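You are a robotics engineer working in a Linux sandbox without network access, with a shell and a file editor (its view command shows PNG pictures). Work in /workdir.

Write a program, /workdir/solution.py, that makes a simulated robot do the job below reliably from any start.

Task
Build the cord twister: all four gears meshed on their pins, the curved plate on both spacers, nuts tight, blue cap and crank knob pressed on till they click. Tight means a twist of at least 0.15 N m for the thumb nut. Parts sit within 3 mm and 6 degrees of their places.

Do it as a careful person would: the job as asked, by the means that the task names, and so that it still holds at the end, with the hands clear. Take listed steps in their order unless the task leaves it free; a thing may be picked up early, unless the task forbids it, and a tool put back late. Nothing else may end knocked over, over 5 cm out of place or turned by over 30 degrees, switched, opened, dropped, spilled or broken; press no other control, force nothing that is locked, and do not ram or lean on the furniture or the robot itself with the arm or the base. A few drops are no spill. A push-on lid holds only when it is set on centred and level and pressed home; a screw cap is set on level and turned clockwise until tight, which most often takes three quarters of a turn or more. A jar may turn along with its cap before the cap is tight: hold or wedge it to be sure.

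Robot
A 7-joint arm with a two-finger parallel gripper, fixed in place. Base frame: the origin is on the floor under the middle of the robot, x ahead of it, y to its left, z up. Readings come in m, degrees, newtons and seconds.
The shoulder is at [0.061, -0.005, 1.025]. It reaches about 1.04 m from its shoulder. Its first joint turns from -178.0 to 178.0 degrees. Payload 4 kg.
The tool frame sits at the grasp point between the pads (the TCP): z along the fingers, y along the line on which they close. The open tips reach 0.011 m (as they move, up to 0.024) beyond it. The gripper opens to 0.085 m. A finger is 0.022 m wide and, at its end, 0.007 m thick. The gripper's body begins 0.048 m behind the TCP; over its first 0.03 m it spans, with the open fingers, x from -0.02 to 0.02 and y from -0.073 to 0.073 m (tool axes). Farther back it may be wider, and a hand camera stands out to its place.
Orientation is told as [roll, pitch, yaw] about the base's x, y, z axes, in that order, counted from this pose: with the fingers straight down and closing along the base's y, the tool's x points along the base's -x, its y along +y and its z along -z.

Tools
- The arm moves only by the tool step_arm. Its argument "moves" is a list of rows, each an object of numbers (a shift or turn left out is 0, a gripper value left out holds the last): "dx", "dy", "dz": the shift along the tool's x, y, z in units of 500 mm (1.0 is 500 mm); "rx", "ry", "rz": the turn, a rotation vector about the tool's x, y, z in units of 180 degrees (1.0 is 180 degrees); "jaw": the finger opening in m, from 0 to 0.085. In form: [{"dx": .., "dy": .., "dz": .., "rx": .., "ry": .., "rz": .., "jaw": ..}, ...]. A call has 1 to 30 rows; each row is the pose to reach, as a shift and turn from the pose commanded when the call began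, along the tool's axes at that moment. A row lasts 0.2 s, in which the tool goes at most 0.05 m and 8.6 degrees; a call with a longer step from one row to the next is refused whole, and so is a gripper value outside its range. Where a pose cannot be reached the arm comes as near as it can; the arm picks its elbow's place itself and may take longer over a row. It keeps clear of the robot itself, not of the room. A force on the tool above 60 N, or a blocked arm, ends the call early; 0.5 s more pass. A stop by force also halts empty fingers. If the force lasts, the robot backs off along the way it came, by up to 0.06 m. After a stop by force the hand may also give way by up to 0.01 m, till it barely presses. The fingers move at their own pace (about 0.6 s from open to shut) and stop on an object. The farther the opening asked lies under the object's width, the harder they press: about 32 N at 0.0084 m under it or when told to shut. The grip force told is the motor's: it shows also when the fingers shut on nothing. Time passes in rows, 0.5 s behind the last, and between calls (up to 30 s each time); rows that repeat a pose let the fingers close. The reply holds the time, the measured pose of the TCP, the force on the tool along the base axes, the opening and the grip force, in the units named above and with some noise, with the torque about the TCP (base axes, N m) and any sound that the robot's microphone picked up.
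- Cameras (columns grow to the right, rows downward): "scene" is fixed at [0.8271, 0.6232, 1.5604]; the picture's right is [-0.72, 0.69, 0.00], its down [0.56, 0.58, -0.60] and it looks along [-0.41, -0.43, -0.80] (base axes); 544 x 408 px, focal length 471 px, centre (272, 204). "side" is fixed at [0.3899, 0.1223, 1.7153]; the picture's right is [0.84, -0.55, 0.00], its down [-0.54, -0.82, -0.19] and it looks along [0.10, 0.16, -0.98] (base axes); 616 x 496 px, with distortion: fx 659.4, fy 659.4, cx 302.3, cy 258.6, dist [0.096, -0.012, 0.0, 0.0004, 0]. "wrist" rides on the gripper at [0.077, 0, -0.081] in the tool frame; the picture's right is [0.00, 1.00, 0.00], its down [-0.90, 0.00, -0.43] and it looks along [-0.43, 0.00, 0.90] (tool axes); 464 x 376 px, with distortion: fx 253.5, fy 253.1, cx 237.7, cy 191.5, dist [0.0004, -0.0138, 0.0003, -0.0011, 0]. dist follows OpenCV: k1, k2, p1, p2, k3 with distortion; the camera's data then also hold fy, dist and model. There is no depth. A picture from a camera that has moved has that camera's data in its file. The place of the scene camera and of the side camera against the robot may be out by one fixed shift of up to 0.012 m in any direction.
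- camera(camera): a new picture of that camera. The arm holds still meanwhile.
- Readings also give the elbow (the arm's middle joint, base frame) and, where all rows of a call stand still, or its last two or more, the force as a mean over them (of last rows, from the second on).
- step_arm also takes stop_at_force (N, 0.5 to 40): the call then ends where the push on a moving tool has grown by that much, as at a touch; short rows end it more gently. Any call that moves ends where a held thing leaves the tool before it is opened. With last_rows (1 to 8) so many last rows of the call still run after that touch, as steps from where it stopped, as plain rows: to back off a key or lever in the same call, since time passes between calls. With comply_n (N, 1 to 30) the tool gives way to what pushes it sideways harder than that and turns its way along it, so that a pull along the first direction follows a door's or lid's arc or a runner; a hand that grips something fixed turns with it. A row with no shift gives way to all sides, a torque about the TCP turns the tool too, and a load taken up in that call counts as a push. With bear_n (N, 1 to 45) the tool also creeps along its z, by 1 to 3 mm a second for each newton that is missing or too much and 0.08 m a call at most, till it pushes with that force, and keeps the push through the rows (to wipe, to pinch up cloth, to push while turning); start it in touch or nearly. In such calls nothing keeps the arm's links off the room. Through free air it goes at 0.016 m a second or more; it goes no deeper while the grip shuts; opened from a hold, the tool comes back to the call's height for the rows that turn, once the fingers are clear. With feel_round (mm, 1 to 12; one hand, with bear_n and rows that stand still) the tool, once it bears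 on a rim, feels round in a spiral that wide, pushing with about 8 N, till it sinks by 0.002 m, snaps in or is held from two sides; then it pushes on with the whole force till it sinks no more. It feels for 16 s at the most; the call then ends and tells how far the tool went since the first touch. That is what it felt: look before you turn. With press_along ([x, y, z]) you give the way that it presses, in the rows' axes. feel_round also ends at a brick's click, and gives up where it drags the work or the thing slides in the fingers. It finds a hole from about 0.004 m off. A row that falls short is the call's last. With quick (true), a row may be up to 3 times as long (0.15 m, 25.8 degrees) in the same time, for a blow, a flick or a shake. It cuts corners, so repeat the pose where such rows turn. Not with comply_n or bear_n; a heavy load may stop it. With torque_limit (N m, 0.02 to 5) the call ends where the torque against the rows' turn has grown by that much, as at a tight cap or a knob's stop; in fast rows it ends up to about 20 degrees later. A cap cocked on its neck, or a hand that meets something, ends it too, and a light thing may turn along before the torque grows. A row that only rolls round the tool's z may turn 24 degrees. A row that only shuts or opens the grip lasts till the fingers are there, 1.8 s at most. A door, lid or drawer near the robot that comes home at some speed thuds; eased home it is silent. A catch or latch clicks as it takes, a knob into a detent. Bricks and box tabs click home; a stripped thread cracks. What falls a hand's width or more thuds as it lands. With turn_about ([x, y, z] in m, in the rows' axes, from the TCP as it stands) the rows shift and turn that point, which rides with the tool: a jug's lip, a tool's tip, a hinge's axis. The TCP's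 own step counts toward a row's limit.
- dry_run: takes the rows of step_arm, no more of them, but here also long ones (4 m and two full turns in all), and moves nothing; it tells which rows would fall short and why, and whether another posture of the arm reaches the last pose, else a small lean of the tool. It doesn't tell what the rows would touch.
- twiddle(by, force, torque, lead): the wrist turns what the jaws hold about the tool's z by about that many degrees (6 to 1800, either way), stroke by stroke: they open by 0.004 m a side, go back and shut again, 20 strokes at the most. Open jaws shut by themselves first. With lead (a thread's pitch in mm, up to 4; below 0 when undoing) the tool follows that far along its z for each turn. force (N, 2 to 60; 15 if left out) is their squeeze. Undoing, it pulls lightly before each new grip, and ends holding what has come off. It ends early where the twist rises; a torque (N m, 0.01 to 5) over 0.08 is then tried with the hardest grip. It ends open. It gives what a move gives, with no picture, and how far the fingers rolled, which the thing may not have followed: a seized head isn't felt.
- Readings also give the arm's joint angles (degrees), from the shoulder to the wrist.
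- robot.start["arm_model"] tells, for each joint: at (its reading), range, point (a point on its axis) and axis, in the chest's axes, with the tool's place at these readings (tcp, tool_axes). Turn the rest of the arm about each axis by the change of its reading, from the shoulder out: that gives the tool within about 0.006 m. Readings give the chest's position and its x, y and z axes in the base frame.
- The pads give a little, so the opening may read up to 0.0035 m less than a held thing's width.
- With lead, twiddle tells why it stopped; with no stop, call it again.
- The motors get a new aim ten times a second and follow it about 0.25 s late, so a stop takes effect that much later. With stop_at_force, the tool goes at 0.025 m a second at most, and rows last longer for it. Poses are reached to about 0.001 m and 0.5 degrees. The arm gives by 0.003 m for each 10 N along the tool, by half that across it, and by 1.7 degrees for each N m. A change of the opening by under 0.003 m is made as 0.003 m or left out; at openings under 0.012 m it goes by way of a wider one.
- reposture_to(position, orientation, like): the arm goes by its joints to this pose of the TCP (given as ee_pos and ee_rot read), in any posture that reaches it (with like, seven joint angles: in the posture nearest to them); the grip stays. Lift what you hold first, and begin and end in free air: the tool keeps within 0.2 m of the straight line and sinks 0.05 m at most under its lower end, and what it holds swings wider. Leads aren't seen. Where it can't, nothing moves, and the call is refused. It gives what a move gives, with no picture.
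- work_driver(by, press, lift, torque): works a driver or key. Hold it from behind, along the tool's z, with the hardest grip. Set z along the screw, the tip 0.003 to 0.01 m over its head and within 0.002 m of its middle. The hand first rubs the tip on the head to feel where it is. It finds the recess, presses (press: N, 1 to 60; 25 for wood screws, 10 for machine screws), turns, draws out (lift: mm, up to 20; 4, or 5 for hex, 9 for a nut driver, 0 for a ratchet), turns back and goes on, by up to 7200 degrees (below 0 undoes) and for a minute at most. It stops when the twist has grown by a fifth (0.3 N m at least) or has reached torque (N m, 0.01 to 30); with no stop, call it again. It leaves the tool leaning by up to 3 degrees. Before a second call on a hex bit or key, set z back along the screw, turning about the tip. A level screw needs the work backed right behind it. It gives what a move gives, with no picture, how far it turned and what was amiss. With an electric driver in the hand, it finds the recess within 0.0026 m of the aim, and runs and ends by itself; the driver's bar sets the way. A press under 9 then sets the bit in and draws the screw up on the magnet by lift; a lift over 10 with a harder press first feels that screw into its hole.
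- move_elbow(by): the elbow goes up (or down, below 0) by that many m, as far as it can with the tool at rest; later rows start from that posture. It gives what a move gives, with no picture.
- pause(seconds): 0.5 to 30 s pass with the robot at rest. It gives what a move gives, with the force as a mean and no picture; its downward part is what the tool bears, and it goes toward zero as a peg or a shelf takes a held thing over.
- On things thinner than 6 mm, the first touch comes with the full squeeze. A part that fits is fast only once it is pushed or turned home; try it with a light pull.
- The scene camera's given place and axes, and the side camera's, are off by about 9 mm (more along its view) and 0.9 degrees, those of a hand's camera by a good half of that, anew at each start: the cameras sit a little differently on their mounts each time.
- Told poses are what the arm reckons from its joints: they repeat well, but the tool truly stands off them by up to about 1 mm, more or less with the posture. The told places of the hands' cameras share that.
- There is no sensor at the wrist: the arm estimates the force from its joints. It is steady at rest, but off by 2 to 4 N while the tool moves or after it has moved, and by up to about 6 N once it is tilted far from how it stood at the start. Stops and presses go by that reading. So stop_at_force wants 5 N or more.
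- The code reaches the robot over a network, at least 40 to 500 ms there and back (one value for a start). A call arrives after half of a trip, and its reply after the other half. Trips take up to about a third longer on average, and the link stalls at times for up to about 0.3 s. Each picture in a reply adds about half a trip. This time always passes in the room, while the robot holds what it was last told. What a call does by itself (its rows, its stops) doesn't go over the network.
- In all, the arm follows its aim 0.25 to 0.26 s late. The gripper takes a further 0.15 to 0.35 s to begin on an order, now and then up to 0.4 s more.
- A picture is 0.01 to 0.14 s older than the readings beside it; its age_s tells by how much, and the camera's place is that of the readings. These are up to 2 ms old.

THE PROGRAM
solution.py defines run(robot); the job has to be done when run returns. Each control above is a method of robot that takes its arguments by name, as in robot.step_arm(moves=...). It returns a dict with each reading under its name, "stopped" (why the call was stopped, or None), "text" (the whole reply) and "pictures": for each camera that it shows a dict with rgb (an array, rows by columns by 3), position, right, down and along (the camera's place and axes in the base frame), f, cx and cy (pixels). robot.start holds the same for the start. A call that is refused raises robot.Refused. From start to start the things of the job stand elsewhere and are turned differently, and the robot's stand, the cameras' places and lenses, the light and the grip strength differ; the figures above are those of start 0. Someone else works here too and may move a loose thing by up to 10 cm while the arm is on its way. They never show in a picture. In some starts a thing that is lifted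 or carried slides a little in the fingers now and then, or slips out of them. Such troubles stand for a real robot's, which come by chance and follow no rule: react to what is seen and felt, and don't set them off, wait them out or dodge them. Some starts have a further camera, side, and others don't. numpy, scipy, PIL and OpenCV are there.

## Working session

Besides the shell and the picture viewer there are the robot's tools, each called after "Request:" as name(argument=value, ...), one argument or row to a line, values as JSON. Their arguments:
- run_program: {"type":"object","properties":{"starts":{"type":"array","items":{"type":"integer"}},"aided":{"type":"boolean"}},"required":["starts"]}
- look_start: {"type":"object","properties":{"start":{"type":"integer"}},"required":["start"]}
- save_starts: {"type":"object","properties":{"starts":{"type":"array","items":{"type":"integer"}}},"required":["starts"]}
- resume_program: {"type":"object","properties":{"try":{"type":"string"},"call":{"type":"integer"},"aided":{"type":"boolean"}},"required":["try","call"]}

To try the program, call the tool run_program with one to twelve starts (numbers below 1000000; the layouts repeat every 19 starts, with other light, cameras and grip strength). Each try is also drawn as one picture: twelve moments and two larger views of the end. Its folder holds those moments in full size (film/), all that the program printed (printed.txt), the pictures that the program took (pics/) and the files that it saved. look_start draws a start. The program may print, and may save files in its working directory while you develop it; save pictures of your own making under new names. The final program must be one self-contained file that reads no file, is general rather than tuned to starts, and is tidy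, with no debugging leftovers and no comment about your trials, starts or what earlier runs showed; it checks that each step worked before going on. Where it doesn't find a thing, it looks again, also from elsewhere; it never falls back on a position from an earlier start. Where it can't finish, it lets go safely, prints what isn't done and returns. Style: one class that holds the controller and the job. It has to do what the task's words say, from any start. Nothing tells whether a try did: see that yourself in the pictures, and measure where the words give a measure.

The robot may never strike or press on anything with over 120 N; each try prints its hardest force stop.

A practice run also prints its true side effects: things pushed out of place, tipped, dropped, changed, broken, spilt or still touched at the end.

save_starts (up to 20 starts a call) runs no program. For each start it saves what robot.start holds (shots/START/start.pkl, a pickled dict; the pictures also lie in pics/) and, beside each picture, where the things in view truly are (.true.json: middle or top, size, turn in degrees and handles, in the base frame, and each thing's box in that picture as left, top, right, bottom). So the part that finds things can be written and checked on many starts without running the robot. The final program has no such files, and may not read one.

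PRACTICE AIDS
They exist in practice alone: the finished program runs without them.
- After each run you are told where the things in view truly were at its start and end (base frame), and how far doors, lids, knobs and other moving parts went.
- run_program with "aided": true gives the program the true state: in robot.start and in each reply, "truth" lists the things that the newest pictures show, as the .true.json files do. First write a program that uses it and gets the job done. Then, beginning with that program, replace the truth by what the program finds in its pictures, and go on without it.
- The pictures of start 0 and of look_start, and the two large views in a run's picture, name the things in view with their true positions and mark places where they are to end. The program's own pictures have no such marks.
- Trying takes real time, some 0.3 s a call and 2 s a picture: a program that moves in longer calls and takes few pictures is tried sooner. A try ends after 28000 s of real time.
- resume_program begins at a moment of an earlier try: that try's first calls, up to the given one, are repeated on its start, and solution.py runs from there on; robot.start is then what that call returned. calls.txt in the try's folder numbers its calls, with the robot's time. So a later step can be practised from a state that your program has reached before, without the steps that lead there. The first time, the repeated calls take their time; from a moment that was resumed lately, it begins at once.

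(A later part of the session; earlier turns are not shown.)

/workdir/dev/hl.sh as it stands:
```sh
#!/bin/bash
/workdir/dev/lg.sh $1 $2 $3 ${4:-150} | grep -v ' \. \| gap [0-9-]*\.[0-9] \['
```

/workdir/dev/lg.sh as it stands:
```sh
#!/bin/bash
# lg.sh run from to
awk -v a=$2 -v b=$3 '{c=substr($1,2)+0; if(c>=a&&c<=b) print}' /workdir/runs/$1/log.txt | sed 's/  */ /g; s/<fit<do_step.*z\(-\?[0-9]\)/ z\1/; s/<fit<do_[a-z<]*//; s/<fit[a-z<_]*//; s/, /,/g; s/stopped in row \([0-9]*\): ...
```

Request:
run_program(
  starts=[209,212,214,216,218,219,220,221,222,223,224,226],
  aided=true,
)

```text
start 209: the program ran to its end; ended at 1095 s after 496 calls; force stops 0; side effects: none; picture: runs/017_start209/film.png
truly, at the start (base frame, m): twister base middle [0.525, 0.383, 0.788], turned -45.0 degrees; big red gear middle [0.442, 0.601, 0.773], turned -62.0 degrees; white hook gear middle [0.614, 0.304, 0.782], turned 165.0 degrees; white hook gear middle [0.738, 0.176, 0.773], turned -89.0 degrees; white hook gear middle [0.472, 0.259, 0.778], turned -40.0 degrees; black spacer middle [0.66, 0.4, 0.757], turned -173.0 degrees; black spacer middle [0.416, 0.482, 0.766], turned 80.0 degrees; curved keeper plate middle [0.682, 0.258, 0.77], turned -135.0 degrees; thumb nut middle [0.351, 0.382, 0.758], turned -17.0 degrees; thumb nut middle [0.56, 0.204, 0.766], turned -58.0 degrees; blue hub cap middle [0.295, 0.455, 0.766], turned -131.0 degrees; crank knob middle [0.528, 0.539, 0.758], turned 61.0 degrees; grey felt board middle [0.52, 0.379, 0.76], turned -45.0 degrees; winder crank middle [0.676, 0.492, 0.837], turned to 0.0 degrees (shut 0.0, open 360.0)
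truly, at the end (base frame, m): twister base middle [0.525, 0.384, 0.788], turned -45.0 degrees; big red gear middle [0.516, 0.376, 0.796], turned -136.0 degrees; white hook gear middle [0.553, 0.412, 0.805], turned 63.0 degrees; white hook gear middle [0.568, 0.376, 0.805], turned 16.0 degrees; white hook gear middle [0.516, 0.427, 0.805], turned -35.0 degrees; black spacer middle [0.552, 0.336, 0.788], turned 84.0 degrees; black spacer middle [0.476, 0.412, 0.788], turned 80.0 degrees; curved keeper plate middle [0.534, 0.394, 0.798], turned -45.0 degrees; thumb nut middle [0.476, 0.412, 0.808], turned -127.0 degrees; thumb nut middle [0.552, 0.335, 0.808], turned -136.0 degrees; blue hub cap middle [0.516, 0.376, 0.818], turned -145.0 degrees; crank knob middle [0.498, 0.359, 0.813], turned -141.0 degrees; grey felt board middle [0.52, 0.379, 0.76], turned -45.0 degrees; winder crank middle [0.676, 0.492, 0.837], turned to 0.0 degrees (shut 0.0, open 360.0); counter key middle [0.578, 0.553, 0.807], slid to -0.0 (shut 0.0, open 0.005); number wheel middle [0.56, 0.566, 0.777], turned to -0.0 degrees (shut 0.0, open 360.0)
truly, parts that move: winder crank turns from 0 (shut) to 360 (open) degrees: 0 at the start, 0 to 0 on the way, 0 at the end; counter key slides from 0 (shut) to 5 (open) mm: -0 at the start, -0 to -0 on the way, -0 at the end; number wheel turns from 0 (shut) to 360 (open) degrees: -0 at the start, -0 to -0 on the way, -0 at the end; yellow weft row slides from 0 (shut) to 90 (open) mm: 60 at the start, 60 to 60 on the way, 60 at the end; winder spindle turns from 0 (shut) to 360 (open) degrees: 0 at the start, 0 to 0 on the way, 0 at the end; kitchen scale tare button slides from 0 (shut) to 2 (open) mm: -0 at the start, -0 to -0 on the way,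 -0 at the end
The cord twister is built.

start 212: the program ran to its end; ended at 1066 s after 470 calls; force stops 0; side effects: none; picture: runs/017_start212/film.png
truly, at the start (base frame, m): twister base middle [0.601, 0.303, 0.788], turned -44.0 degrees; big red gear middle [0.482, 0.562, 0.77], turned -162.0 degrees; white hook gear middle [0.504, 0.245, 0.782], turned -73.0 degrees; white hook gear middle [0.684, 0.21, 0.782], turned -44.0 degrees; white hook gear middle [0.593, 0.172, 0.782], turned 98.0 degrees; black spacer middle [0.712, 0.323, 0.766], turned 162.0 degrees; black spacer middle [0.438, 0.464, 0.766], turned -49.0 degrees; curved keeper plate middle [0.76, 0.179, 0.77], turned -134.0 degrees; thumb nut middle [0.671, 0.362, 0.766], turned -120.0 degrees; thumb nut middle [0.667, 0.093, 0.766], turned -30.0 degrees; blue hub cap middle [0.617, 0.411, 0.766], turned -166.0 degrees; crank knob middle [0.372, 0.488, 0.758], turned -67.0 degrees; sponge middle [0.092, 0.714, 0.766]
truly, at the end (base frame, m): twister base middle [0.601, 0.303, 0.788], turned -44.0 degrees; big red gear middle [0.593, 0.294, 0.796], turned -144.0 degrees; white hook gear middle [0.592, 0.346, 0.805], turned 27.0 degrees; white hook gear middle [0.644, 0.295, 0.805], turned 79.0 degrees; white hook gear middle [0.628, 0.331, 0.805], turned 18.0 degrees; black spacer middle [0.552, 0.33, 0.788], turned 116.0 degrees; black spacer middle [0.629, 0.255, 0.788], turned 24.0 degrees; curved keeper plate middle [0.61, 0.312, 0.798], turned -44.0 degrees; thumb nut middle [0.552, 0.329, 0.808], turned -179.0 degrees; thumb nut middle [0.629, 0.254, 0.808], turned -113.0 degrees; blue hub cap middle [0.593, 0.294, 0.818], turned 150.0 degrees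; crank knob middle [0.573, 0.279, 0.813], turned 162.0 degrees; grey felt board middle [0.596, 0.298, 0.76], turned -44.0 degrees; winder crank middle [0.746, 0.422, 0.837], turned to 0.0 degrees (shut 0.0, open 360.0); counter key middle [0.649, 0.483, 0.807], slid to -0.0 (shut 0.0, open 0.005); number wheel middle [0.63, 0.495, 0.777], turned to -0.0 degrees (shut 0.0, open 360.0)
truly, parts that move: counter key slides from 0 (shut) to 5 (open) mm: -0 at the start, -0 to -0 on the way, -0 at the end; number wheel turns from 0 (shut) to 360 (open) degrees: -0 at the start, -0 to -0 on the way, -0 at the end; winder crank turns from 0 (shut) to 360 (open) degrees: 0 at the start, 0 to 0 on the way, 0 at the end; winder spindle turns from 0 (shut) to 360 (open) degrees: 0 at the start, 0 to 0 on the way, 0 at the end; kitchen scale tare button slides from 0 (shut) to 2 (open) mm: -0 at the start, -0 to -0 on the way, -0 at the end
The cord twister is built.

start 214: the program ran to its end; ended at 1194 s after 470 calls; force stops 0; side effects: none; picture: runs/017_start214/film.png
truly, at the start (base frame, m): twister base middle [0.312, 0.525, 0.788], turned -45.0 degrees; big red gear middle [0.214, 0.729, 0.773], turned -110.0 degrees; white hook gear middle [0.382, 0.613, 0.778], turned -58.0 degrees; white hook gear middle [0.421, 0.554, 0.782], turned -157.0 degrees; white hook gear middle [0.279, 0.424, 0.782], turned -141.0 degrees; black spacer middle [0.156, 0.627, 0.766], turned 133.0 degrees; black spacer middle [0.095, 0.612, 0.766], turned -81.0 degrees; curved keeper plate middle [0.47, 0.4, 0.77], turned -135.0 degrees; thumb nut middle [0.412, 0.264, 0.761], turned 26.0 degrees; thumb nut middle [0.598, 0.395, 0.757], turned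 -122.0 degrees; blue hub cap middle [0.162, 0.493, 0.759], turned 117.0 degrees; crank knob middle [0.067, 0.653, 0.762], turned 18.0 degrees; grey felt board middle [0.307, 0.52, 0.76], turned -45.0 degrees; counter key middle [0.366, 0.695, 0.807], slid to -0.0 (shut 0.0, open 0.005)
truly, at the end (base frame, m): twister base middle [0.312, 0.526, 0.788], turned -45.0 degrees; big red gear middle [0.304, 0.517, 0.796], turned -137.0 degrees; white hook gear middle [0.356, 0.517, 0.805], turned -124.0 degrees; white hook gear middle [0.34, 0.554, 0.805], turned 100.0 degrees; white hook gear middle [0.304, 0.569, 0.805], turned -70.0 degrees; black spacer middle [0.263, 0.553, 0.788], turned 117.0 degrees; black spacer middle [0.34, 0.477, 0.788], turned -76.0 degrees; curved keeper plate middle [0.321, 0.536, 0.798], turned -45.0 degrees; thumb nut middle [0.264, 0.553, 0.808], turned -104.0 degrees; thumb nut middle [0.34, 0.477, 0.808], turned -43.0 degrees; blue hub cap middle [0.304, 0.517, 0.818], turned 25.0 degrees; crank knob middle [0.286, 0.5, 0.813], turned 20.0 degrees; grey felt board middle [0.307, 0.52, 0.76], turned -45.0 degrees; winder crank middle [0.464, 0.634, 0.837], turned to 0.0 degrees (shut 0.0, open 360.0); counter key middle [0.366, 0.695, 0.807], slid to -0.0 (shut 0.0, open 0.005); number wheel middle [0.347, 0.707, 0.777], turned to -0.0 degrees (shut 0.0, open 360.0)
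truly, parts that move: counter key slides from 0 (shut) to 5 (open) mm: -0 at the start, -0 to -0 on the way, -0 at the end; winder crank turns from 0 (shut) to 360 (open) degrees: 0 at the start, 0 to 0 on the way, 0 at the end; number wheel turns from 0 (shut) to 360 (open) degrees: -0 at the start, -0 to -0 on the way, -0 at the end; yellow weft row slides from 0 (shut) to 90 (open) mm: 60 at the start, 60 to 60 on the way, 60 at the end; winder spindle turns from 0 (shut) to 360 (open) degrees: 0 at the start, 0 to 0 on the way, 0 at the end; kitchen scale tare button slides from 0 (shut) to 2 (open) mm: -0 at the start, -0 to -0 on the way, -0 at the end
The cord twister is built.

start 216: the program ran to its end; ended at 930 s after 446 calls; force stops 0; side effects: none; picture: runs/017_start216/film.png
truly, at the start (base frame, m): twister base middle [0.505, 0.321, 0.787], turned -134.0 degrees; big red gear middle [0.408, 0.458, 0.773], turned 63.0 degrees; white hook gear middle [0.689, 0.301, 0.782], turned -45.0 degrees; white hook gear middle [0.589, 0.203, 0.782], turned -4.0 degrees; white hook gear middle [0.748, 0.112, 0.773], turned 88.0 degrees; black spacer middle [0.616, 0.444, 0.757], turned -24.0 degrees; black spacer middle [0.387, 0.364, 0.766], turned 65.0 degrees; curved keeper plate middle [0.718, 0.223, 0.77], turned -135.0 degrees; thumb nut middle [0.689, 0.07, 0.757], turned 89.0 degrees; thumb nut middle [0.64, 0.388, 0.766], turned 58.0 degrees; blue hub cap middle [0.407, 0.606, 0.757], turned 98.0 degrees; crank knob middle [0.28, 0.463, 0.759], turned 178.0 degrees
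truly, at the end (base frame, m): twister base middle [0.505, 0.319, 0.787], turned -134.0 degrees; big red gear middle [0.497, 0.327, 0.795], turned 125.0 degrees; white hook gear middle [0.533, 0.291, 0.804], turned -74.0 degrees; white hook gear middle [0.548, 0.328, 0.805], turned 8.0 degrees; white hook gear middle [0.498, 0.275, 0.803], turned -153.0 degrees; black spacer middle [0.532, 0.368, 0.788], turned -52.0 degrees; black spacer middle [0.457, 0.29, 0.786], turned 79.0 degrees; curved keeper plate middle [0.515, 0.309, 0.797], turned -134.0 degrees; thumb nut middle [0.457, 0.29, 0.806], turned 117.0 degrees; thumb nut middle [0.532, 0.368, 0.808], turned -29.0 degrees; blue hub cap middle [0.496, 0.327, 0.817], turned 65.0 degrees; crank knob middle [0.482, 0.347, 0.812], turned 140.0 degrees; grey felt board middle [0.556, 0.343, 0.76], turned -45.0 degrees; counter key middle [0.614, 0.518, 0.807], slid to -0.0 (shut 0.0, open 0.005); number wheel middle [0.595, 0.531, 0.777], turned to -0.0 degrees (shut 0.0, open 360.0); row counter middle [0.601, 0.531, 0.775], turned -45.0 degrees
truly, parts that move: counter key slides from 0 (shut) to 5 (open) mm: -0 at the start, -0 to -0 on the way, -0 at the end; number wheel turns from 0 (shut) to 360 (open) degrees: -0 at the start, -0 to -0 on the way, -0 at the end; winder crank turns from 0 (shut) to 360 (open) degrees: 0 at the start, 0 to 0 on the way, 0 at the end; winder spindle turns from 0 (shut) to 360 (open) degrees: 0 at the start, 0 to 0 on the way, 0 at the end; kitchen scale tare button slides from 0 (shut) to 2 (open) mm: -0 at the start, -0 to -0 on the way, -0 at the end
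The cord twister is built.

start 218: the program ran to its end; ended at 997 s after 459 calls; force stops 0; side effects: none; picture: runs/017_start218/film.png
truly, at the start (base frame, m): twister base middle [0.489, 0.348, 0.788], turned -45.0 degrees; big red gear middle [0.308, 0.605, 0.764], turned -146.0 degrees; white hook gear middle [0.678, 0.109, 0.773], turned -65.0 degrees; white hook gear middle [0.543, 0.454, 0.778], turned 54.0 degrees; white hook gear middle [0.532, 0.157, 0.782], turned 157.0 degrees; black spacer middle [0.426, 0.57, 0.757], turned -68.0 degrees; black spacer middle [0.252, 0.444, 0.766], turned -175.0 degrees; curved keeper plate middle [0.647, 0.223, 0.77], turned -135.0 degrees; thumb nut middle [0.43, 0.274, 0.766], turned 174.0 degrees; thumb nut middle [0.623, 0.056, 0.757], turned 134.0 degrees; blue hub cap middle [0.26, 0.398, 0.757], turned 132.0 degrees; crank knob middle [0.385, 0.271, 0.758], turned -122.0 degrees; grey felt board middle [0.484, 0.343, 0.76], turned -45.0 degrees; winder crank middle [0.641, 0.457, 0.837], turned to 0.0 degrees (shut 0.0, open 360.0); counter key middle [0.543, 0.518, 0.807], slid to -0.0 (shut 0.0, open 0.005); number wheel middle [0.525, 0.53, 0.777], turned to -0.0 degrees (shut 0.0, open 360.0)
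truly, at the end (base frame, m): twister base middle [0.49, 0.347, 0.788], turned -45.0 degrees; big red gear middle [0.482, 0.338, 0.796], turned -137.0 degrees; white hook gear middle [0.534, 0.338, 0.805], turned 55.0 degrees; white hook gear middle [0.518, 0.375, 0.805], turned 65.0 degrees; white hook gear middle [0.482, 0.39, 0.805], turned -142.0 degrees; black spacer middle [0.518, 0.298, 0.788], turned -156.0 degrees; black spacer middle [0.442, 0.375, 0.788], turned -98.0 degrees; curved keeper plate middle [0.5, 0.357, 0.798], turned -45.0 degrees; thumb nut middle [0.442, 0.374, 0.808], turned 79.0 degrees; thumb nut middle [0.518, 0.298, 0.808], turned 75.0 degrees; blue hub cap middle [0.482, 0.338, 0.818], turned 88.0 degrees; crank knob middle [0.464, 0.322, 0.813], turned -168.0 degrees; grey felt board middle [0.485, 0.343, 0.76], turned -45.0 degrees; winder crank middle [0.641, 0.457, 0.837], turned to 0.0 degrees (shut 0.0, open 360.0); counter key middle [0.543, 0.518, 0.807], slid to -0.0 (shut 0.0, open 0.005); number wheel middle [0.525, 0.53, 0.777], turned to -0.0 degrees (shut 0.0, open 360.0)
truly, parts that move: winder crank turns from 0 (shut) to 360 (open) degrees: 0 at the start, 0 to 0 on the way, 0 at the end; counter key slides from 0 (shut) to 5 (open) mm: -0 at the start, -0 to -0 on the way, -0 at the end; number wheel turns from 0 (shut) to 360 (open) degrees: -0 at the start, -0 to -0 on the way, -0 at the end; winder spindle turns from 0 (shut) to 360 (open) degrees: 0 at the start, 0 to 0 on the way, 0 at the end; kitchen scale tare button slides from 0 (shut) to 2 (open) mm: -0 at the start, -0 to -0 on the way, -0 at the end
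The cord twister is built.

start 219: the program ran to its end; ended at 1031 s after 495 calls; force stops 0; side effects: none; picture: runs/017_start219/film.png
truly, at the start (base frame, m): twister base middle [0.563, 0.346, 0.788], turned -44.0 degrees; big red gear middle [0.379, 0.6, 0.764], turned 50.0 degrees; white hook gear middle [0.515, 0.523, 0.782], turned 53.0 degrees; white hook gear middle [0.696, 0.376, 0.778], turned -120.0 degrees; white hook gear middle [0.445, 0.283, 0.778], turned 119.0 degrees; black spacer middle [0.402, 0.388, 0.766], turned 40.0 degrees; black spacer middle [0.502, 0.275, 0.766], turned -164.0 degrees; curved keeper plate middle [0.724, 0.224, 0.77], turned -134.0 degrees; thumb nut middle [0.638, 0.258, 0.766], turned 140.0 degrees; thumb nut middle [0.772, 0.142, 0.757], turned -128.0 degrees; blue hub cap middle [0.405, 0.448, 0.766], turned 100.0 degrees; crank knob middle [0.537, 0.248, 0.767], turned -18.0 degrees
truly, at the end (base frame, m): twister base middle [0.563, 0.346, 0.788], turned -44.0 degrees; big red gear middle [0.555, 0.337, 0.796], turned -164.0 degrees; white hook gear middle [0.607, 0.338, 0.805], turned -53.0 degrees; white hook gear middle [0.591, 0.374, 0.805], turned -149.0 degrees; white hook gear middle [0.554, 0.389, 0.805], turned -144.0 degrees; black spacer middle [0.592, 0.298, 0.788], turned -12.0 degrees; black spacer middle [0.515, 0.373, 0.788], turned -169.0 degrees; curved keeper plate middle [0.573, 0.355, 0.798], turned -44.0 degrees; thumb nut middle [0.592, 0.298, 0.808], turned -147.0 degrees; thumb nut middle [0.514, 0.373, 0.808], turned -143.0 degrees; blue hub cap middle [0.555, 0.337, 0.818], turned 105.0 degrees; crank knob middle [0.532, 0.33, 0.813], turned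 176.0 degrees; grey felt board middle [0.559, 0.341, 0.76], turned -44.0 degrees; winder crank middle [0.711, 0.457, 0.837], turned to 0.0 degrees (shut 0.0, open 360.0); counter key middle [0.614, 0.518, 0.807], slid to -0.0 (shut 0.0, open 0.005); number wheel middle [0.595, 0.531, 0.777], turned to -0.0 degrees (shut 0.0, open 360.0)
truly, parts that move: counter key slides from 0 (shut) to 5 (open) mm: -0 at the start, -0 to -0 on the way, -0 at the end; number wheel turns from 0 (shut) to 360 (open) degrees: -0 at the start, -0 to -0 on the way, -0 at the end; winder crank turns from 0 (shut) to 360 (open) degrees: 0 at the start, 0 to 0 on the way, 0 at the end; yellow weft row slides from 0 (shut) to 90 (open) mm: 60 at the start, 60 to 60 on the way, 60 at the end; winder spindle turns from 0 (shut) to 360 (open) degrees: 0 at the start, 0 to 0 on the way, 0 at the end; kitchen scale tare button slides from 0 (shut) to 2 (open) mm: -0 at the start, -0 to -0 on the way, -0 at the end
The cord twister is built.

start 220: the program ran to its end; ended at 1382 s after 687 calls; force stops 0; side effects: none; picture: runs/017_start220/film.png
truly, at the start (base frame, m): twister base middle [0.603, 0.34, 0.788], turned -134.0 degrees; big red gear middle [0.328, 0.464, 0.764], turned -61.0 degrees; white hook gear middle [0.725, 0.265, 0.782], turned -45.0 degrees; white hook gear middle [0.626, 0.166, 0.782], turned -112.0 degrees; white hook gear middle [0.694, 0.104, 0.782], turned 46.0 degrees; black spacer middle [0.517, 0.508, 0.766], turned -143.0 degrees; black spacer middle [0.493, 0.401, 0.766], turned 56.0 degrees; curved keeper plate middle [0.753, 0.188, 0.77], turned -135.0 degrees; thumb nut middle [0.516, 0.218, 0.758], turned 102.0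 degrees; thumb nut middle [0.786, 0.081, 0.757], turned -79.0 degrees; blue hub cap middle [0.441, 0.347, 0.766], turned -127.0 degrees; crank knob middle [0.423, 0.445, 0.767], turned 35.0 degrees; grey felt board middle [0.59, 0.308, 0.76], turned -45.0 degrees
truly, at the end (base frame, m): twister base middle [0.603, 0.34, 0.788], turned -133.0 degrees; big red gear middle [0.594, 0.348, 0.796], turned 133.0 degrees; white hook gear middle [0.595, 0.296, 0.805], turned -175.0 degrees; white hook gear middle [0.632, 0.312, 0.805], turned -129.0 degrees; white hook gear middle [0.646, 0.35, 0.805], turned 25.0 degrees; black spacer middle [0.555, 0.311, 0.788], turned -115.0 degrees; black spacer middle [0.629, 0.389, 0.788], turned 121.0 degrees; curved keeper plate middle [0.613, 0.331, 0.798], turned -133.0 degrees; thumb nut middle [0.629, 0.39, 0.808], turned -14.0 degrees; thumb nut middle [0.555, 0.311, 0.808], turned -120.0 degrees; blue hub cap middle [0.594, 0.348, 0.818], turned 116.0 degrees; crank knob middle [0.577, 0.366, 0.813], turned -55.0 degrees; grey felt board middle [0.591, 0.308, 0.76], turned -45.0 degrees; counter key middle [0.649, 0.483, 0.807], slid to -0.0 (shut 0.0, open 0.005); winder crank middle [0.746, 0.422, 0.837], turned to 0.0 degrees (shut 0.0, open 360.0); number wheel middle [0.63, 0.495, 0.777], turned to -0.0 degrees (shut 0.0, open 360.0)
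truly, parts that move: counter key slides from 0 (shut) to 5 (open) mm: -0 at the start, -0 to -0 on the way, -0 at the end; number wheel turns from 0 (shut) to 360 (open) degrees: -0 at the start, -0 to -0 on the way, -0 at the end; winder crank turns from 0 (shut) to 360 (open) degrees: 0 at the start, 0 to 0 on the way, 0 at the end; winder spindle turns from 0 (shut) to 360 (open) degrees: 0 at the start, 0 to 0 on the way, 0 at the end; kitchen scale tare button slides from 0 (shut) to 2 (open) mm: -0 at the start, -0 to -0 on the way, -0 at the end; yellow weft row slides from 0 (shut) to 90 (open) mm: 60 at the start, 60 to 60 on the way, 60 at the end
thumb nut: the thumb nut slid in the fingers
crank knob: the crank knob doesn't sit on its place
crank knob: no crank knob was found that can be taken
crank knob: no crank knob was found that can be taken
crank knob: the crank knob isn't where it was
The cord twister is built.

start 221: the program ran to its end; ended at 1000 s after 468 calls; force stops 0; side effects: none; picture: runs/017_start221/film.png
truly, at the start (base frame, m): twister base middle [0.529, 0.311, 0.788], turned -45.0 degrees; big red gear middle [0.446, 0.433, 0.773], turned 135.0 degrees; white hook gear middle [0.676, 0.301, 0.782], turned -122.0 degrees; white hook gear middle [0.395, 0.343, 0.782], turned -25.0 degrees; white hook gear middle [0.744, 0.105, 0.773], turned 51.0 degrees; black spacer middle [0.564, 0.095, 0.757], turned 117.0 degrees; black spacer middle [0.57, 0.193, 0.766], turned -169.0 degrees; curved keeper plate middle [0.687, 0.186, 0.77], turned -135.0 degrees; thumb nut middle [0.598, 0.062, 0.757], turned -140.0 degrees; thumb nut middle [0.477, 0.183, 0.757], turned 172.0 degrees; blue hub cap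 middle [0.288, 0.493, 0.757], turned -53.0 degrees; crank knob middle [0.342, 0.366, 0.767], turned 129.0 degrees; grey felt board middle [0.524, 0.306, 0.76], turned -45.0 degrees
truly, at the end (base frame, m): twister base middle [0.529, 0.31, 0.788], turned -45.0 degrees; big red gear middle [0.52, 0.302, 0.796], turned -162.0 degrees; white hook gear middle [0.557, 0.339, 0.805], turned -159.0 degrees; white hook gear middle [0.52, 0.354, 0.805], turned 100.0 degrees; white hook gear middle [0.573, 0.302, 0.805], turned 11.0 degrees; black spacer middle [0.557, 0.262, 0.788], turned 179.0 degrees; black spacer middle [0.48, 0.337, 0.788], turned -176.0 degrees; curved keeper plate middle [0.538, 0.319, 0.798], turned -45.0 degrees; thumb nut middle [0.557, 0.261, 0.808], turned -137.0 degrees; thumb nut middle [0.48, 0.338, 0.808], turned 143.0 degrees; blue hub cap middle [0.521, 0.302, 0.818], turned -68.0 degrees; crank knob middle [0.497, 0.294, 0.813], turned 175.0 degrees; grey felt board middle [0.525, 0.306, 0.76], turned -45.0 degrees; winder crank middle [0.676, 0.422, 0.837], turned to 0.0 degrees (shut 0.0, open 360.0); counter key middle [0.578, 0.482, 0.807], slid to -0.0 (shut 0.0, open 0.005); number wheel middle [0.56, 0.495, 0.777], turned to -0.0 degrees (shut 0.0, open 360.0)
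truly, parts that move: counter key slides from 0 (shut) to 5 (open) mm: -0 at the start, -0 to -0 on the way, -0 at the end; number wheel turns from 0 (shut) to 360 (open) degrees: -0 at the start, -0 to -0 on the way, -0 at the end; winder crank turns from 0 (shut) to 360 (open) degrees: 0 at the start, 0 to 0 on the way, 0 at the end; yellow weft row slides from 0 (shut) to 90 (open) mm: 60 at the start, 60 to 60 on the way, 60 at the end; winder spindle turns from 0 (shut) to 360 (open) degrees: 0 at the start, 0 to 0 on the way, 0 at the end; kitchen scale tare button slides from 0 (shut) to 2 (open) mm: -0 at the start, -0 to -0 on the way, -0 at the end
The cord twister is built.

start 222: the program ran to its end; ended at 1330 s after 607 calls; force stops 0; side effects: none; picture: runs/017_start222/film.png
truly, at the start (base frame, m): twister base middle [0.544, 0.359, 0.788], turned -136.0 degrees; big red gear middle [0.5, 0.569, 0.77], turned 116.0 degrees; white hook gear middle [0.689, 0.301, 0.782], turned -45.0 degrees; white hook gear middle [0.646, 0.132, 0.782], turned 59.0 degrees; white hook gear middle [0.573, 0.209, 0.782], turned -124.0 degrees; black spacer middle [0.599, 0.288, 0.766], turned 35.0 degrees; black spacer middle [0.408, 0.322, 0.758], turned 138.0 degrees; curved keeper plate middle [0.718, 0.223, 0.77], turned -135.0 degrees; thumb nut middle [0.483, 0.25, 0.758], turned 14.0 degrees; thumb nut middle [0.783, 0.134, 0.757], turned -64.0 degrees; blue hub cap middle [0.36, 0.401, 0.766], turned 180.0 degrees; crank knob middle [0.336, 0.524, 0.759], turned -179.0 degrees; grey felt board middle [0.555, 0.343, 0.76], turned -45.0 degrees; counter key middle [0.614, 0.518, 0.807], slid to -0.0 (shut 0.0, open 0.005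); number wheel middle [0.595, 0.53, 0.777], turned to -0.0 degrees (shut 0.0, open 360.0); row counter middle [0.601, 0.53, 0.775], turned -45.0 degrees
truly, at the end (base frame, m): twister base middle [0.546, 0.359, 0.788], turned -136.0 degrees; big red gear middle [0.538, 0.367, 0.796], turned 132.0 degrees; white hook gear middle [0.574, 0.33, 0.805], turned -172.0 degrees; white hook gear middle [0.536, 0.315, 0.805], turned 70.0 degrees; white hook gear middle [0.59, 0.367, 0.805], turned -162.0 degrees; black spacer middle [0.497, 0.332, 0.788], turned -97.0 degrees; black spacer middle [0.574, 0.407, 0.788], turned -44.0 degrees; curved keeper plate middle [0.555, 0.35, 0.798], turned -136.0 degrees; thumb nut middle [0.574, 0.407, 0.808], turned -134.0 degrees; thumb nut middle [0.497, 0.332, 0.808], turned 72.0 degrees; blue hub cap middle [0.537, 0.368, 0.818], turned 64.0 degrees; crank knob middle [0.521, 0.386, 0.813], turned 111.0 degrees; grey felt board middle [0.556, 0.343, 0.76], turned -45.0 degrees; counter key middle [0.614, 0.518, 0.807], slid to -0.0 (shut 0.0, open 0.005); winder crank middle [0.711, 0.457, 0.837], turned to 0.0 degrees (shut 0.0, open 360.0); number wheel middle [0.595, 0.53, 0.777], turned to -0.0 degrees (shut 0.0, open 360.0)
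truly, parts that move: counter key slides from 0 (shut) to 5 (open) mm: -0 at the start, -0 to -0 on the way, -0 at the end; number wheel turns from 0 (shut) to 360 (open) degrees: -0 at the start, -0 to -0 on the way, -0 at the end; winder crank turns from 0 (shut) to 360 (open) degrees: 0 at the start, 0 to 0 on the way, 0 at the end; winder spindle turns from 0 (shut) to 360 (open) degrees: 0 at the start, 0 to 0 on the way, 0 at the end; kitchen scale tare button slides from 0 (shut) to 2 (open) mm: -0 at the start, -0 to -0 on the way, -0 at the end; yellow weft row slides from 0 (shut) to 90 (open) mm: 60 at the start, 60 to 60 on the way, 60 at the end
black spacer: the arm couldn't get there
black spacer: the arm couldn't get there
black spacer: the arm couldn't get there
black spacer: the arm couldn't get there
thumb nut: the thumb nut slipped out of the fingers
The cord twister is built.

start 223: the program ran to its end; ended at 1097 s after 473 calls; force stops 0; side effects: none; picture: runs/017_start223/film.png
truly, at the start (base frame, m): twister base middle [0.592, 0.328, 0.788], turned -46.0 degrees; big red gear middle [0.464, 0.433, 0.773], turned -100.0 degrees; white hook gear middle [0.732, 0.057, 0.773], turned 19.0 degrees; white hook gear middle [0.84, 0.134, 0.773], turned 91.0 degrees; white hook gear middle [0.664, 0.415, 0.778], turned -4.0 degrees; black spacer middle [0.3, 0.432, 0.757], turned 80.0 degrees; black spacer middle [0.49, 0.29, 0.766], turned -145.0 degrees; curved keeper plate middle [0.748, 0.201, 0.77], turned -136.0 degrees; thumb nut middle [0.673, 0.247, 0.766], turned -2.0 degrees; thumb nut middle [0.662, 0.137, 0.766], turned 85.0 degrees; blue hub cap middle [0.517, 0.538, 0.766], turned 158.0 degrees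; crank knob middle [0.339, 0.477, 0.758], turned 71.0 degrees
truly, at the end (base frame, m): twister base middle [0.593, 0.328, 0.788], turned -46.0 degrees; big red gear middle [0.584, 0.32, 0.796], turned -113.0 degrees; white hook gear middle [0.585, 0.372, 0.805], turned 19.0 degrees; white hook gear middle [0.637, 0.319, 0.805], turned 74.0 degrees; white hook gear middle [0.622, 0.356, 0.805], turned -26.0 degrees; black spacer middle [0.62, 0.279, 0.788], turned -157.0 degrees; black spacer middle [0.545, 0.357, 0.788], turned -82.0 degrees; curved keeper plate middle [0.602, 0.338, 0.798], turned -46.0 degrees; thumb nut middle [0.62, 0.279, 0.808], turned -68.0 degrees; thumb nut middle [0.545, 0.357, 0.808], turned 20.0 degrees; blue hub cap middle [0.584, 0.32, 0.818], turned 153.0 degrees; crank knob middle [0.574, 0.297, 0.813], turned -156.0 degrees; grey felt board middle [0.588, 0.324, 0.76], turned -46.0 degrees; winder crank middle [0.746, 0.422, 0.837], turned to 0.0 degrees (shut 0.0, open 360.0); counter key middle [0.649, 0.483, 0.807], slid to -0.0 (shut 0.0, open 0.005); number wheel middle [0.63, 0.495, 0.777], turned to -0.0 degrees (shut 0.0, open 360.0)
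truly, parts that move: counter key slides from 0 (shut) to 5 (open) mm: -0 at the start, -0 to -0 on the way, -0 at the end; number wheel turns from 0 (shut) to 360 (open) degrees: -0 at the start, -0 to -0 on the way, -0 at the end; winder crank turns from 0 (shut) to 360 (open) degrees: 0 at the start, 0 to 0 on the way, 0 at the end; yellow weft row slides from 0 (shut) to 90 (open) mm: 60 at the start, 60 to 60 on the way, 60 at the end; winder spindle turns from 0 (shut) to 360 (open) degrees: 0 at the start, 0 to 0 on the way, 0 at the end; kitchen scale tare button slides from 0 (shut) to 2 (open) mm: -0 at the start, -0 to -0 on the way, -0 at the end
The cord twister is built.

start 224: the program ran to its end; ended at 1126 s after 568 calls; force stops 0; side effects: none; picture: runs/017_start224/film.png
truly, at the start (base frame, m): twister base middle [0.569, 0.429, 0.788], turned -162.0 degrees; big red gear middle [0.477, 0.541, 0.773], turned 135.0 degrees; white hook gear middle [0.689, 0.372, 0.782], turned -45.0 degrees; white hook gear middle [0.717, 0.162, 0.773], turned 125.0 degrees; white hook gear middle [0.79, 0.241, 0.773], turned -141.0 degrees; black spacer middle [0.287, 0.511, 0.758], turned 43.0 degrees; black spacer middle [0.427, 0.487, 0.766], turned 120.0 degrees; curved keeper plate middle [0.718, 0.294, 0.77], turned -135.0 degrees; thumb nut middle [0.828, 0.279, 0.757], turned 178.0 degrees; thumb nut middle [0.611, 0.194, 0.759], turned 6.0 degrees; blue hub cap middle [0.442, 0.619, 0.766], turned -80.0 degrees; crank knob middle [0.254, 0.54, 0.758], turned -125.0 degrees; grey felt board middle [0.555, 0.414, 0.76], turned -45.0 degrees
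truly, at the end (base frame, m): twister base middle [0.567, 0.429, 0.788], turned -162.0 degrees; big red gear middle [0.563, 0.44, 0.796], turned 108.0 degrees; white hook gear middle [0.58, 0.391, 0.805], turned 18.0 degrees; white hook gear middle [0.61, 0.417, 0.805], turned 63.0 degrees; white hook gear middle [0.54, 0.394, 0.805], turned -64.0 degrees; black spacer middle [0.614, 0.46, 0.788], turned -67.0 degrees; black spacer middle [0.511, 0.426, 0.788], turned 70.0 degrees; curved keeper plate middle [0.572, 0.416, 0.798], turned -162.0 degrees; thumb nut middle [0.511, 0.426, 0.808], turned -83.0 degrees; thumb nut middle [0.614, 0.46, 0.808], turned 61.0 degrees; blue hub cap middle [0.563, 0.44, 0.818], turned 38.0 degrees; crank knob middle [0.556, 0.463, 0.813], turned 150.0 degrees; grey felt board middle [0.555, 0.414, 0.76], turned -45.0 degrees; winder crank middle [0.711, 0.528, 0.837], turned to 0.0 degrees (shut 0.0, open 360.0); counter key middle [0.614, 0.589, 0.807], slid to -0.0 (shut 0.0, open 0.005); number wheel middle [0.595, 0.601, 0.777], turned to -0.0 degrees (shut 0.0, open 360.0)
truly, parts that move: counter key slides from 0 (shut) to 5 (open) mm: -0 at the start, -0 to -0 on the way, -0 at the end; number wheel turns from 0 (shut) to 360 (open) degrees: -0 at the start, -0 to -0 on the way, -0 at the end; winder crank turns from 0 (shut) to 360 (open) degrees: 0 at the start, 0 to 0 on the way, 0 at the end; winder spindle turns from 0 (shut) to 360 (open) degrees: 0 at the start, 0 to 0 on the way, 0 at the end; kitchen scale tare button slides from 0 (shut) to 2 (open) mm: -0 at the start, -0 to -0 on the way, -0 at the end; yellow weft row slides from 0 (shut) to 90 (open) mm: 60 at the start, 60 to 60 on the way, 60 at the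 end
crank knob: the crank knob isn't where it was
crank knob: the crank knob isn't where it was
The cord twister is built.

start 226: the program ran to its end; ended at 1107 s after 489 calls; force stops 0; side effects: none; picture: runs/017_start226/film.png
truly, at the start (base frame, m): twister base middle [0.582, 0.166, 0.788], turned -177.0 degrees; big red gear middle [0.615, 0.285, 0.773], turned 90.0 degrees; white hook gear middle [0.659, 0.052, 0.782], turned 138.0 degrees; white hook gear middle [0.571, 0.056, 0.782], turned -30.0 degrees; white hook gear middle [0.461, 0.026, 0.777], turned 54.0 degrees; black spacer middle [0.495, 0.339, 0.766], turned -170.0 degrees; black spacer middle [0.555, 0.429, 0.757], turned -109.0 degrees; curved keeper plate middle [0.613, -0.06, 0.77], turned -180.0 degrees; thumb nut middle [0.49, 0.264, 0.766], turned -122.0 degrees; thumb nut middle [0.696, -0.157, 0.757], turned -44.0 degrees; blue hub cap middle [0.684, 0.38, 0.766], turned 17.0 degrees; crank knob middle [0.582, 0.388, 0.767], turned 98.0 degrees
truly, at the end (base frame, m): twister base middle [0.582, 0.166, 0.788], turned -177.0 degrees; big red gear middle [0.582, 0.177, 0.796], turned 103.0 degrees; white hook gear middle [0.547, 0.14, 0.805], turned 76.0 degrees; white hook gear middle [0.584, 0.126, 0.805], turned 88.0 degrees; white hook gear middle [0.62, 0.143, 0.805], turned 61.0 degrees; black spacer middle [0.528, 0.178, 0.788], turned 141.0 degrees; black spacer middle [0.635, 0.183, 0.788], turned -9.0 degrees; curved keeper plate middle [0.582, 0.152, 0.798], turned -178.0 degrees; thumb nut middle [0.528, 0.178, 0.808], turned 72.0 degrees; thumb nut middle [0.635, 0.183, 0.808], turned 65.0 degrees; blue hub cap middle [0.582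, 0.178, 0.818], turned -92.0 degrees; crank knob middle [0.576, 0.201, 0.813], turned 114.0 degrees; grey felt board middle [0.582, 0.14, 0.76], turned -90.0 degrees; counter key middle [0.75, 0.232, 0.807], slid to -0.0 (shut 0.0, open 0.005); number wheel middle [0.746, 0.254, 0.777], turned to -0.0 degrees (shut 0.0, open 360.0); row counter middle [0.75, 0.25, 0.775], turned -90.0 degrees
truly, parts that move: winder crank turns from 0 (shut) to 360 (open) degrees: 0 at the start, 0 to 0 on the way, 0 at the end; counter key slides from 0 (shut) to 5 (open) mm: -0 at the start, -0 to -0 on the way, -0 at the end; number wheel turns from 0 (shut) to 360 (open) degrees: -0 at the start, -0 to -0 on the way, -0 at the end; winder spindle turns from 0 (shut) to 360 (open) degrees: 0 at the start, 0 to 0 on the way, 0 at the end; yellow weft row slides from 0 (shut) to 90 (open) mm: 60 at the start, 60 to 60 on the way, 60 at the end; kitchen scale tare button slides from 0 (shut) to 2 (open) mm: -0 at the start, -0 to -0 on the way, -0 at the end
black spacer: the black spacer slipped out of the fingers
The cord twister is built.
```

```bash
cd /workdir; dev/hl.sh 017_start220 330 700 170 | grep -v "REFIT" | head -60
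```

```text
c334 t514 LOCATE p95 thumb nut 0.85 merit 1.59 err [ 0.5 -0.1 -1.3] tilt 0/0
c334 t514 PLAN 0.89 0/63 > 0/-84 gap 11.00 fit t0 w27
c341 t527 PICK p97 0.74 moved [ 0.1 -0.6 -0.1] err [ 0.6 -0.7 -1.4] tilt 0/0 w 26.9 miss [ 0. 0.2 -0.7] [-0. 0.1 0.2]
c345 t533 HOLD p98 0.68 slid 0.63 [-0. 0. 0.1] [-0.1 1.4 0. ] err [-0.6 0.6 -1.5] tilt 1/2
c359 t552 SEEN p101 thumb nut 0.82 [ 0.6 -0.3 5.5] err [ 0.3 -0.8 -0.8] tilt 4/0
c378 t765 SEEN p105 thumb nut 0.81 [ 0.9 -0.2 -0.7] err [-0.3 -0.7 -1. ] tilt 4/0
c378 t765 ==== STEP thumb nut 1 real 1384
c387 t776 LOCATE p107 thumb nut 0.71 merit 1.47 err [ 0.4 -0.4 0.4] tilt 14/13
c387 t776 PLAN 1.11 3/23 > -9/-92 gap 11.00 fit t0 w27
c395 t788 PICK p109 0.66 moved [-0. 0.3 -0. ] err [ 0.4 -0.1 0.3] tilt 14/13 w 26.9 miss [ 0.7 0.3 -0. ] [-0. 0.1 0.2]
c399 t794 HOLD p110 0.55 slid 0.52 [ 0.1 -0.4 0.1] [ 0.1 1. -0.4] err [ 1.2 0.1 -0.4] tilt 1/1
c405 t806 HOLD p111 0.56 slid 0.54 [-0.4 0. -0.3] [ 1.2 4. -0.4] err [ 0.5 0.3 -0.9] tilt 4/4
c419 t828 SEEN p114 thumb nut 0.85 [ 0.3 -0.2 5.4] err [ 0.5 -0. -1.2] tilt 4/0
c436 t1032 SEEN p118 thumb nut 0.86 [ 0.1 -0.2 -0.7] err [-0. 0. -1.6] tilt 3/0
c436 t1032 ==== STEP blue hub cap 0 real 1985
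c442 t1038 LOCATE p120 blue hub cap 0.83 merit 1.43 err [ 0.2 -0.6 -0.6] tilt 0/0
c442 t1038 PLAN 1.00 0/10 > 0/-112 gap 11.00 fit t0 w19
c450 t1051 PICK p122 0.77 moved [ 0.2 -0.3 -0. ] err [ 0.4 -0.9 -0.6] tilt 0/0 w 18.9 miss [-0.2 -0. 0.3] [ 0.2 -0.3 0.1]
c454 t1057 HOLD p123 0.69 slid 0.65 [-0.7 0. -0.1] [0.1 0.8 0. ] err [-0.2 1. -1.6] tilt 2/1
c473 t1080 SEEN p126 blue hub cap 0.62 [ 0.5 -0.1 0.8] err [-0.4 -0.2 -0.3] tilt 2/0
c473 t1080 ==== STEP crank knob 0 real 2075
c482 t1091 LOCATE p128 crank knob 0.80 merit 1.34 err [ 0.3 -0.8 -0.8] tilt 90/90
c482 t1091 PLAN 2.28 37/77 > -52/-84 gap 11.00 fit t0 w17
c489 t1103 PICK p130 0.78 moved [ 0.3 0.2 -0. ] err [ 0.6 -0.5 -0.8] tilt 90/90 w 16.8 miss [ 0.6 0. -0.1] [-0.1 0.4 -0.5]
c493 t1111 HOLD p131 0.55 slid 0.60 SLID [ 1.3 -0.1 -1.1] [-0.6 9.4 1. ] err [ 2.8 -3.4 -0.9] tilt 10/0
c518 t1147 SEEN p134 crank knob 0.26 [0.3 0.1 7.9] err [ 30.8 -40.3 43.9] tilt 2/60
c518 t1147 #### RECOVER 1
c548 t1176 STOCK knob:43/51@525,424
c554 t1192 LOCATE p149 crank knob 0.31 merit 0.95 err [-0.3 -0.7 -0.3] tilt 67/60
c554 t1192 #### RECOVER 2
c581 t1219 STOCK knob:51/37@526,424
c587 t1234 LOCATE p165 crank knob 0.30 merit 0.89 err [-0.3 2.1 4.3] tilt 80/60
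c587 t1234 #### RECOVER 3
c614 t1262 STOCK knob:47/57@526,422
c620 t1279 LOCATE p181 crank knob 0.33 merit 1.05 err [-0.8 0.5 0. ] tilt 62/60
c620 t1279 #### RECOVER 4
c647 t1308 STOCK knob:51/59@526,422 knob:34/25@487,475
c653 t1327 LOCATE p197 crank knob 0.52 merit 1.11 err [-0.4 0.1 -0.3] tilt 61/60
c653 t1327 PLAN 1.48 15/98 > -45/124 gap 11.00 fit t0 w17
c661 t1343 PICK p199 0.67 moved [-0.6 -1.1 -0. ] err [-0.3 -0.3 -0.3] tilt 61/60 w 16.8 miss [0.6 0.6 0.7] [-0. 0.1 -0.3]
c665 t1350 HOLD p200 0.69 slid 0.67 [ 0.7 -0.1 0.1] [-0.2 -0.3 0.4] err [ 0.1 -0.8 -0.1] tilt 0/1
c686 t1379 SEEN p203 crank knob 0.63 [ 0.4 -0.7 0.1] err [-0.7 -0.3 -1.1] tilt 1/0
c687 t1382 END real 2570
```

```bash
cd /workdir; dev/hl.sh 017_start222 170 380 150 | grep -v "REFIT\|STOCK" | head -40; grep -B5 "RECOVER [12]" runs/017_start222/log.txt | cut -c1-200 | head -22
```

```text
c179 t294 SEEN p50 white hook gear 0.74 [-0.3 -0.4 0.9] err [-0.1 -0.8 0.6] tilt 0/0 yaw 0.5
c179 t294 ==== STEP black spacer 0 real 577
c187 t304 LOCATE p52 black spacer 0.92 merit 1.37 err [ 0.2 -0.5 0.5] tilt 0/0
c187 t304 PLAN 1.22 0/101 > 0/-3 gap 11.00 fit t0 w17
c195 t316 PICK p54 0.79 moved [0.1 0.2 0. ] err [ 0.3 -0.3 0.5] tilt 0/0 w 16.7 miss [ 0.3 -0.1 -0.3] [-0.1 0.1 0.2]
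c199 t322 HOLD p55 0.79 slid 0.73 [-0.2 0.1 0. ] [ 0. -0.1 -0. ] err [-0.2 -1. 0.8] tilt 0/0
c217 t362 SEEN p58 black spacer 0.79 [-0.3 0.5 0.3] err [ 0.4 -0.6 1.7] tilt 2/0
c217 t362 ==== STEP black spacer 1 real 695
c226 t377 LOCATE p60 black spacer 0.94 merit 1.16 err [ 0.5 -0.6 0.5] tilt 90/90
c226 t377 PLAN 3.66 -30/-174 > 59/97 gap 11.00 stage t0 w17
c234 t392 PICK p62 0.89 moved [-0.2 -0.3 -0. ] err [ 0.3 -0.8 0.5] tilt 90/90 w 15.6 miss [-0.4 -0.7 -0.6] [-0.3 0.1 0.2]
c238 t403 #### RECOVER 1
c242 t408 #### RECOVER 2
c245 t411 #### RECOVER 3
c248 t414 #### RECOVER 4
c252 t432 HOLD p63 0.78 slid 0.75 [-0.5 0. -0. ] [-0. 0.1 0. ] err [ 0.5 -1.2 0.2] tilt 0/1
c290 t496 LOCATE p78 black spacer 0.96 merit 1.64 err [-0.1 -0.5 0.3] tilt 0/0
c290 t496 PLAN 1.25 0/51 > 0/26 gap 11.00 fit t0 w17
c298 t508 PICK p80 0.91 moved [ 0.4 -0.3 -0. ] err [ 0.3 -0.8 0.2] tilt 0/0 w 16.0 miss [ 0.1 -0.6 -0.3] [ 0.1 -0.4 -0.1]
c302 t515 HOLD p81 0.40 slid 0.35 [-0.4 0.2 -0.1] [ 0.3 0.4 -0. ] err [ 0.6 -1.1 0. ] tilt 1/0
c318 t546 SEEN p84 black spacer 0.80 [0.4 0.3 0.3] err [-0.3 -0.6 1. ] tilt 1/0
c318 t546 ==== STEP curved plate 0 real 1007
c327 t559 LOCATE p86 curved plate 0.84 merit 1.53 err [-0.1 -0.6 0.6] tilt 0/0 yaw -0.0
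c327 t559 PLAN 1.82 0/28 > 0/11 gap 11.00 fit t0 w30
c333 t569 PICK p88 0.88 moved [-0.2 -0.3 -0.2] err [-0.2 -0.8 0.3] tilt 0/0 yaw 0.1 w 31.9 miss [ 0.2 -0.4 -0.3] [0.1 0.1 0. ]
c337 t573 HOLD p89 0.74 slid 0.68 [ 0.1 0.8 -0. ] [ 0.4 -0.2 -0. ] err [-0.4 -0.7 0.1] tilt 1/1 yaw 0.1
c351 t594 SEEN p92 curved plate 0.74 [ 0.5 -0.5 0.3] err [-0.2 -0.8 0.6] tilt 3/3 yaw 0.3
c351 t594 ==== STEP thumb nut 0 real 1080
c360 t605 LOCATE p94 thumb nut 0.71 merit 1.41 err [-1.6 -0.1 1.5] tilt 10/13
c360 t605 PLAN 1.59 10/1 > 0/-107 gap 11.00 fit t0 w27
c368 t617 PICK p96 0.49 moved [ 0.3 0.3 -0. ] err [-1.3 0.2 1.4] tilt 10/13 w 0.0 miss [-0.8 -0.2 0.2] [-0.2 0.2 0.2]
c368 t617 #### RECOVER 1
c234 t392 PICK p62 0.89 moved [-0.2 -0.3 -0. ] err [ 0.3 -0.8  0.5] tilt 90/90 w 15.6 miss [-0.4 -0.7 -0.6] [-0.3  0.1  0.2]
c235 t395    . travel<set_down<fit z166.5 F [-1.1, -1.3, 1.3] w15.6 q [-8, 22, -61, 121, -128, -24, -42] 
c236 t402    . reposture<travel<set_down z161.6 F [0.6, -3.2, 0.2] w15.6 q [-17, 107, -155, 73, -92, -114, 175] out of reach, approached as far as the arm can: row 24 (row 24: joint 
c237 t402    . reposture<travel<set_down z161.5 F [-0.9, -1.8, -1.2] w15.6 q [-15, 107, -159, 73, -89, -117, 175] out of reach, approached as far as the arm can: row 1 (row 1: joint 6,
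c238 t403    . travel<set_down<fit z161.7 F [-1.0, -1.6, -1.2] w15.6 q [-15, 107, -159, 73, -89, -117, 175] out of reach, approached as far as the arm can: row 1 (row 1: joint 6,
c238 t403 #### RECOVER 1
c239 t404    . rise<set_aside<recover<recover z161.6 F [-0.9, -1.7, -1.3] w15.6 q [-15, 107, -159, 73, -89, -117, 175] 
c240 t405    . travel<set_down<set_aside z168.1 F [-0.6, -2.5, -1.7] w15.6 q [-16, 106, -158, 73, -91, -116, 174] 
c241 t407    . reposture<travel<set_down z168.1 F [-1.2, -1.8, -1.0] w15.6 q [-15, 107, -160, 73, -90, -117, 174] out of reach, approached as far as the arm can: row 1 (row 1: joint 6,
c242 t408    . travel<set_down<set_aside z168.4 F [-1.4, -1.7, -0.7] w15.6 q [-15, 107, -160, 73, -90, -117, 174] out of reach, approached as far as the arm can: row 1 (row 1: joint 6,
c242 t408 #### RECOVER 2
--
c365 t612    . reach_for<pick<pick z14.6 F [-0.1, 0.1, 0.2] w37.6 q [18, 43, -8, 95, -6, 43, 11] 
c366 t614    . reach_for<pick<pick<fit z-0.7 F [-0.6, -0.4, 1.2] w37.6 q [18, 44, -8, 96, -6, 40, 11] 
c367 t615    . set_jaw<pick<pick<fit<do_step z-0.2 F [-0.5, -0.6, 1.5] w24.7 q [18, 44, -8, 96, -6, 40, 11] 
c368 t617    . pick<pick<fit<do_step z15.4 F [1.3, -1.5, -2.0] w0.0 q [18, 42, -8, 96, -6, 42, 10] stopped in row 4: the held thing left the tool; the commanded pose is 
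c368 t617 PICK p96 0.49 moved [ 0.3  0.3 -0. ] err [-1.3  0.2  1.4] tilt 10/13 w 0.0 miss [-0.8 -0.2  0.2] [-0.2  0.2  0.2]
c368 t617 #### RECOVER 1
```

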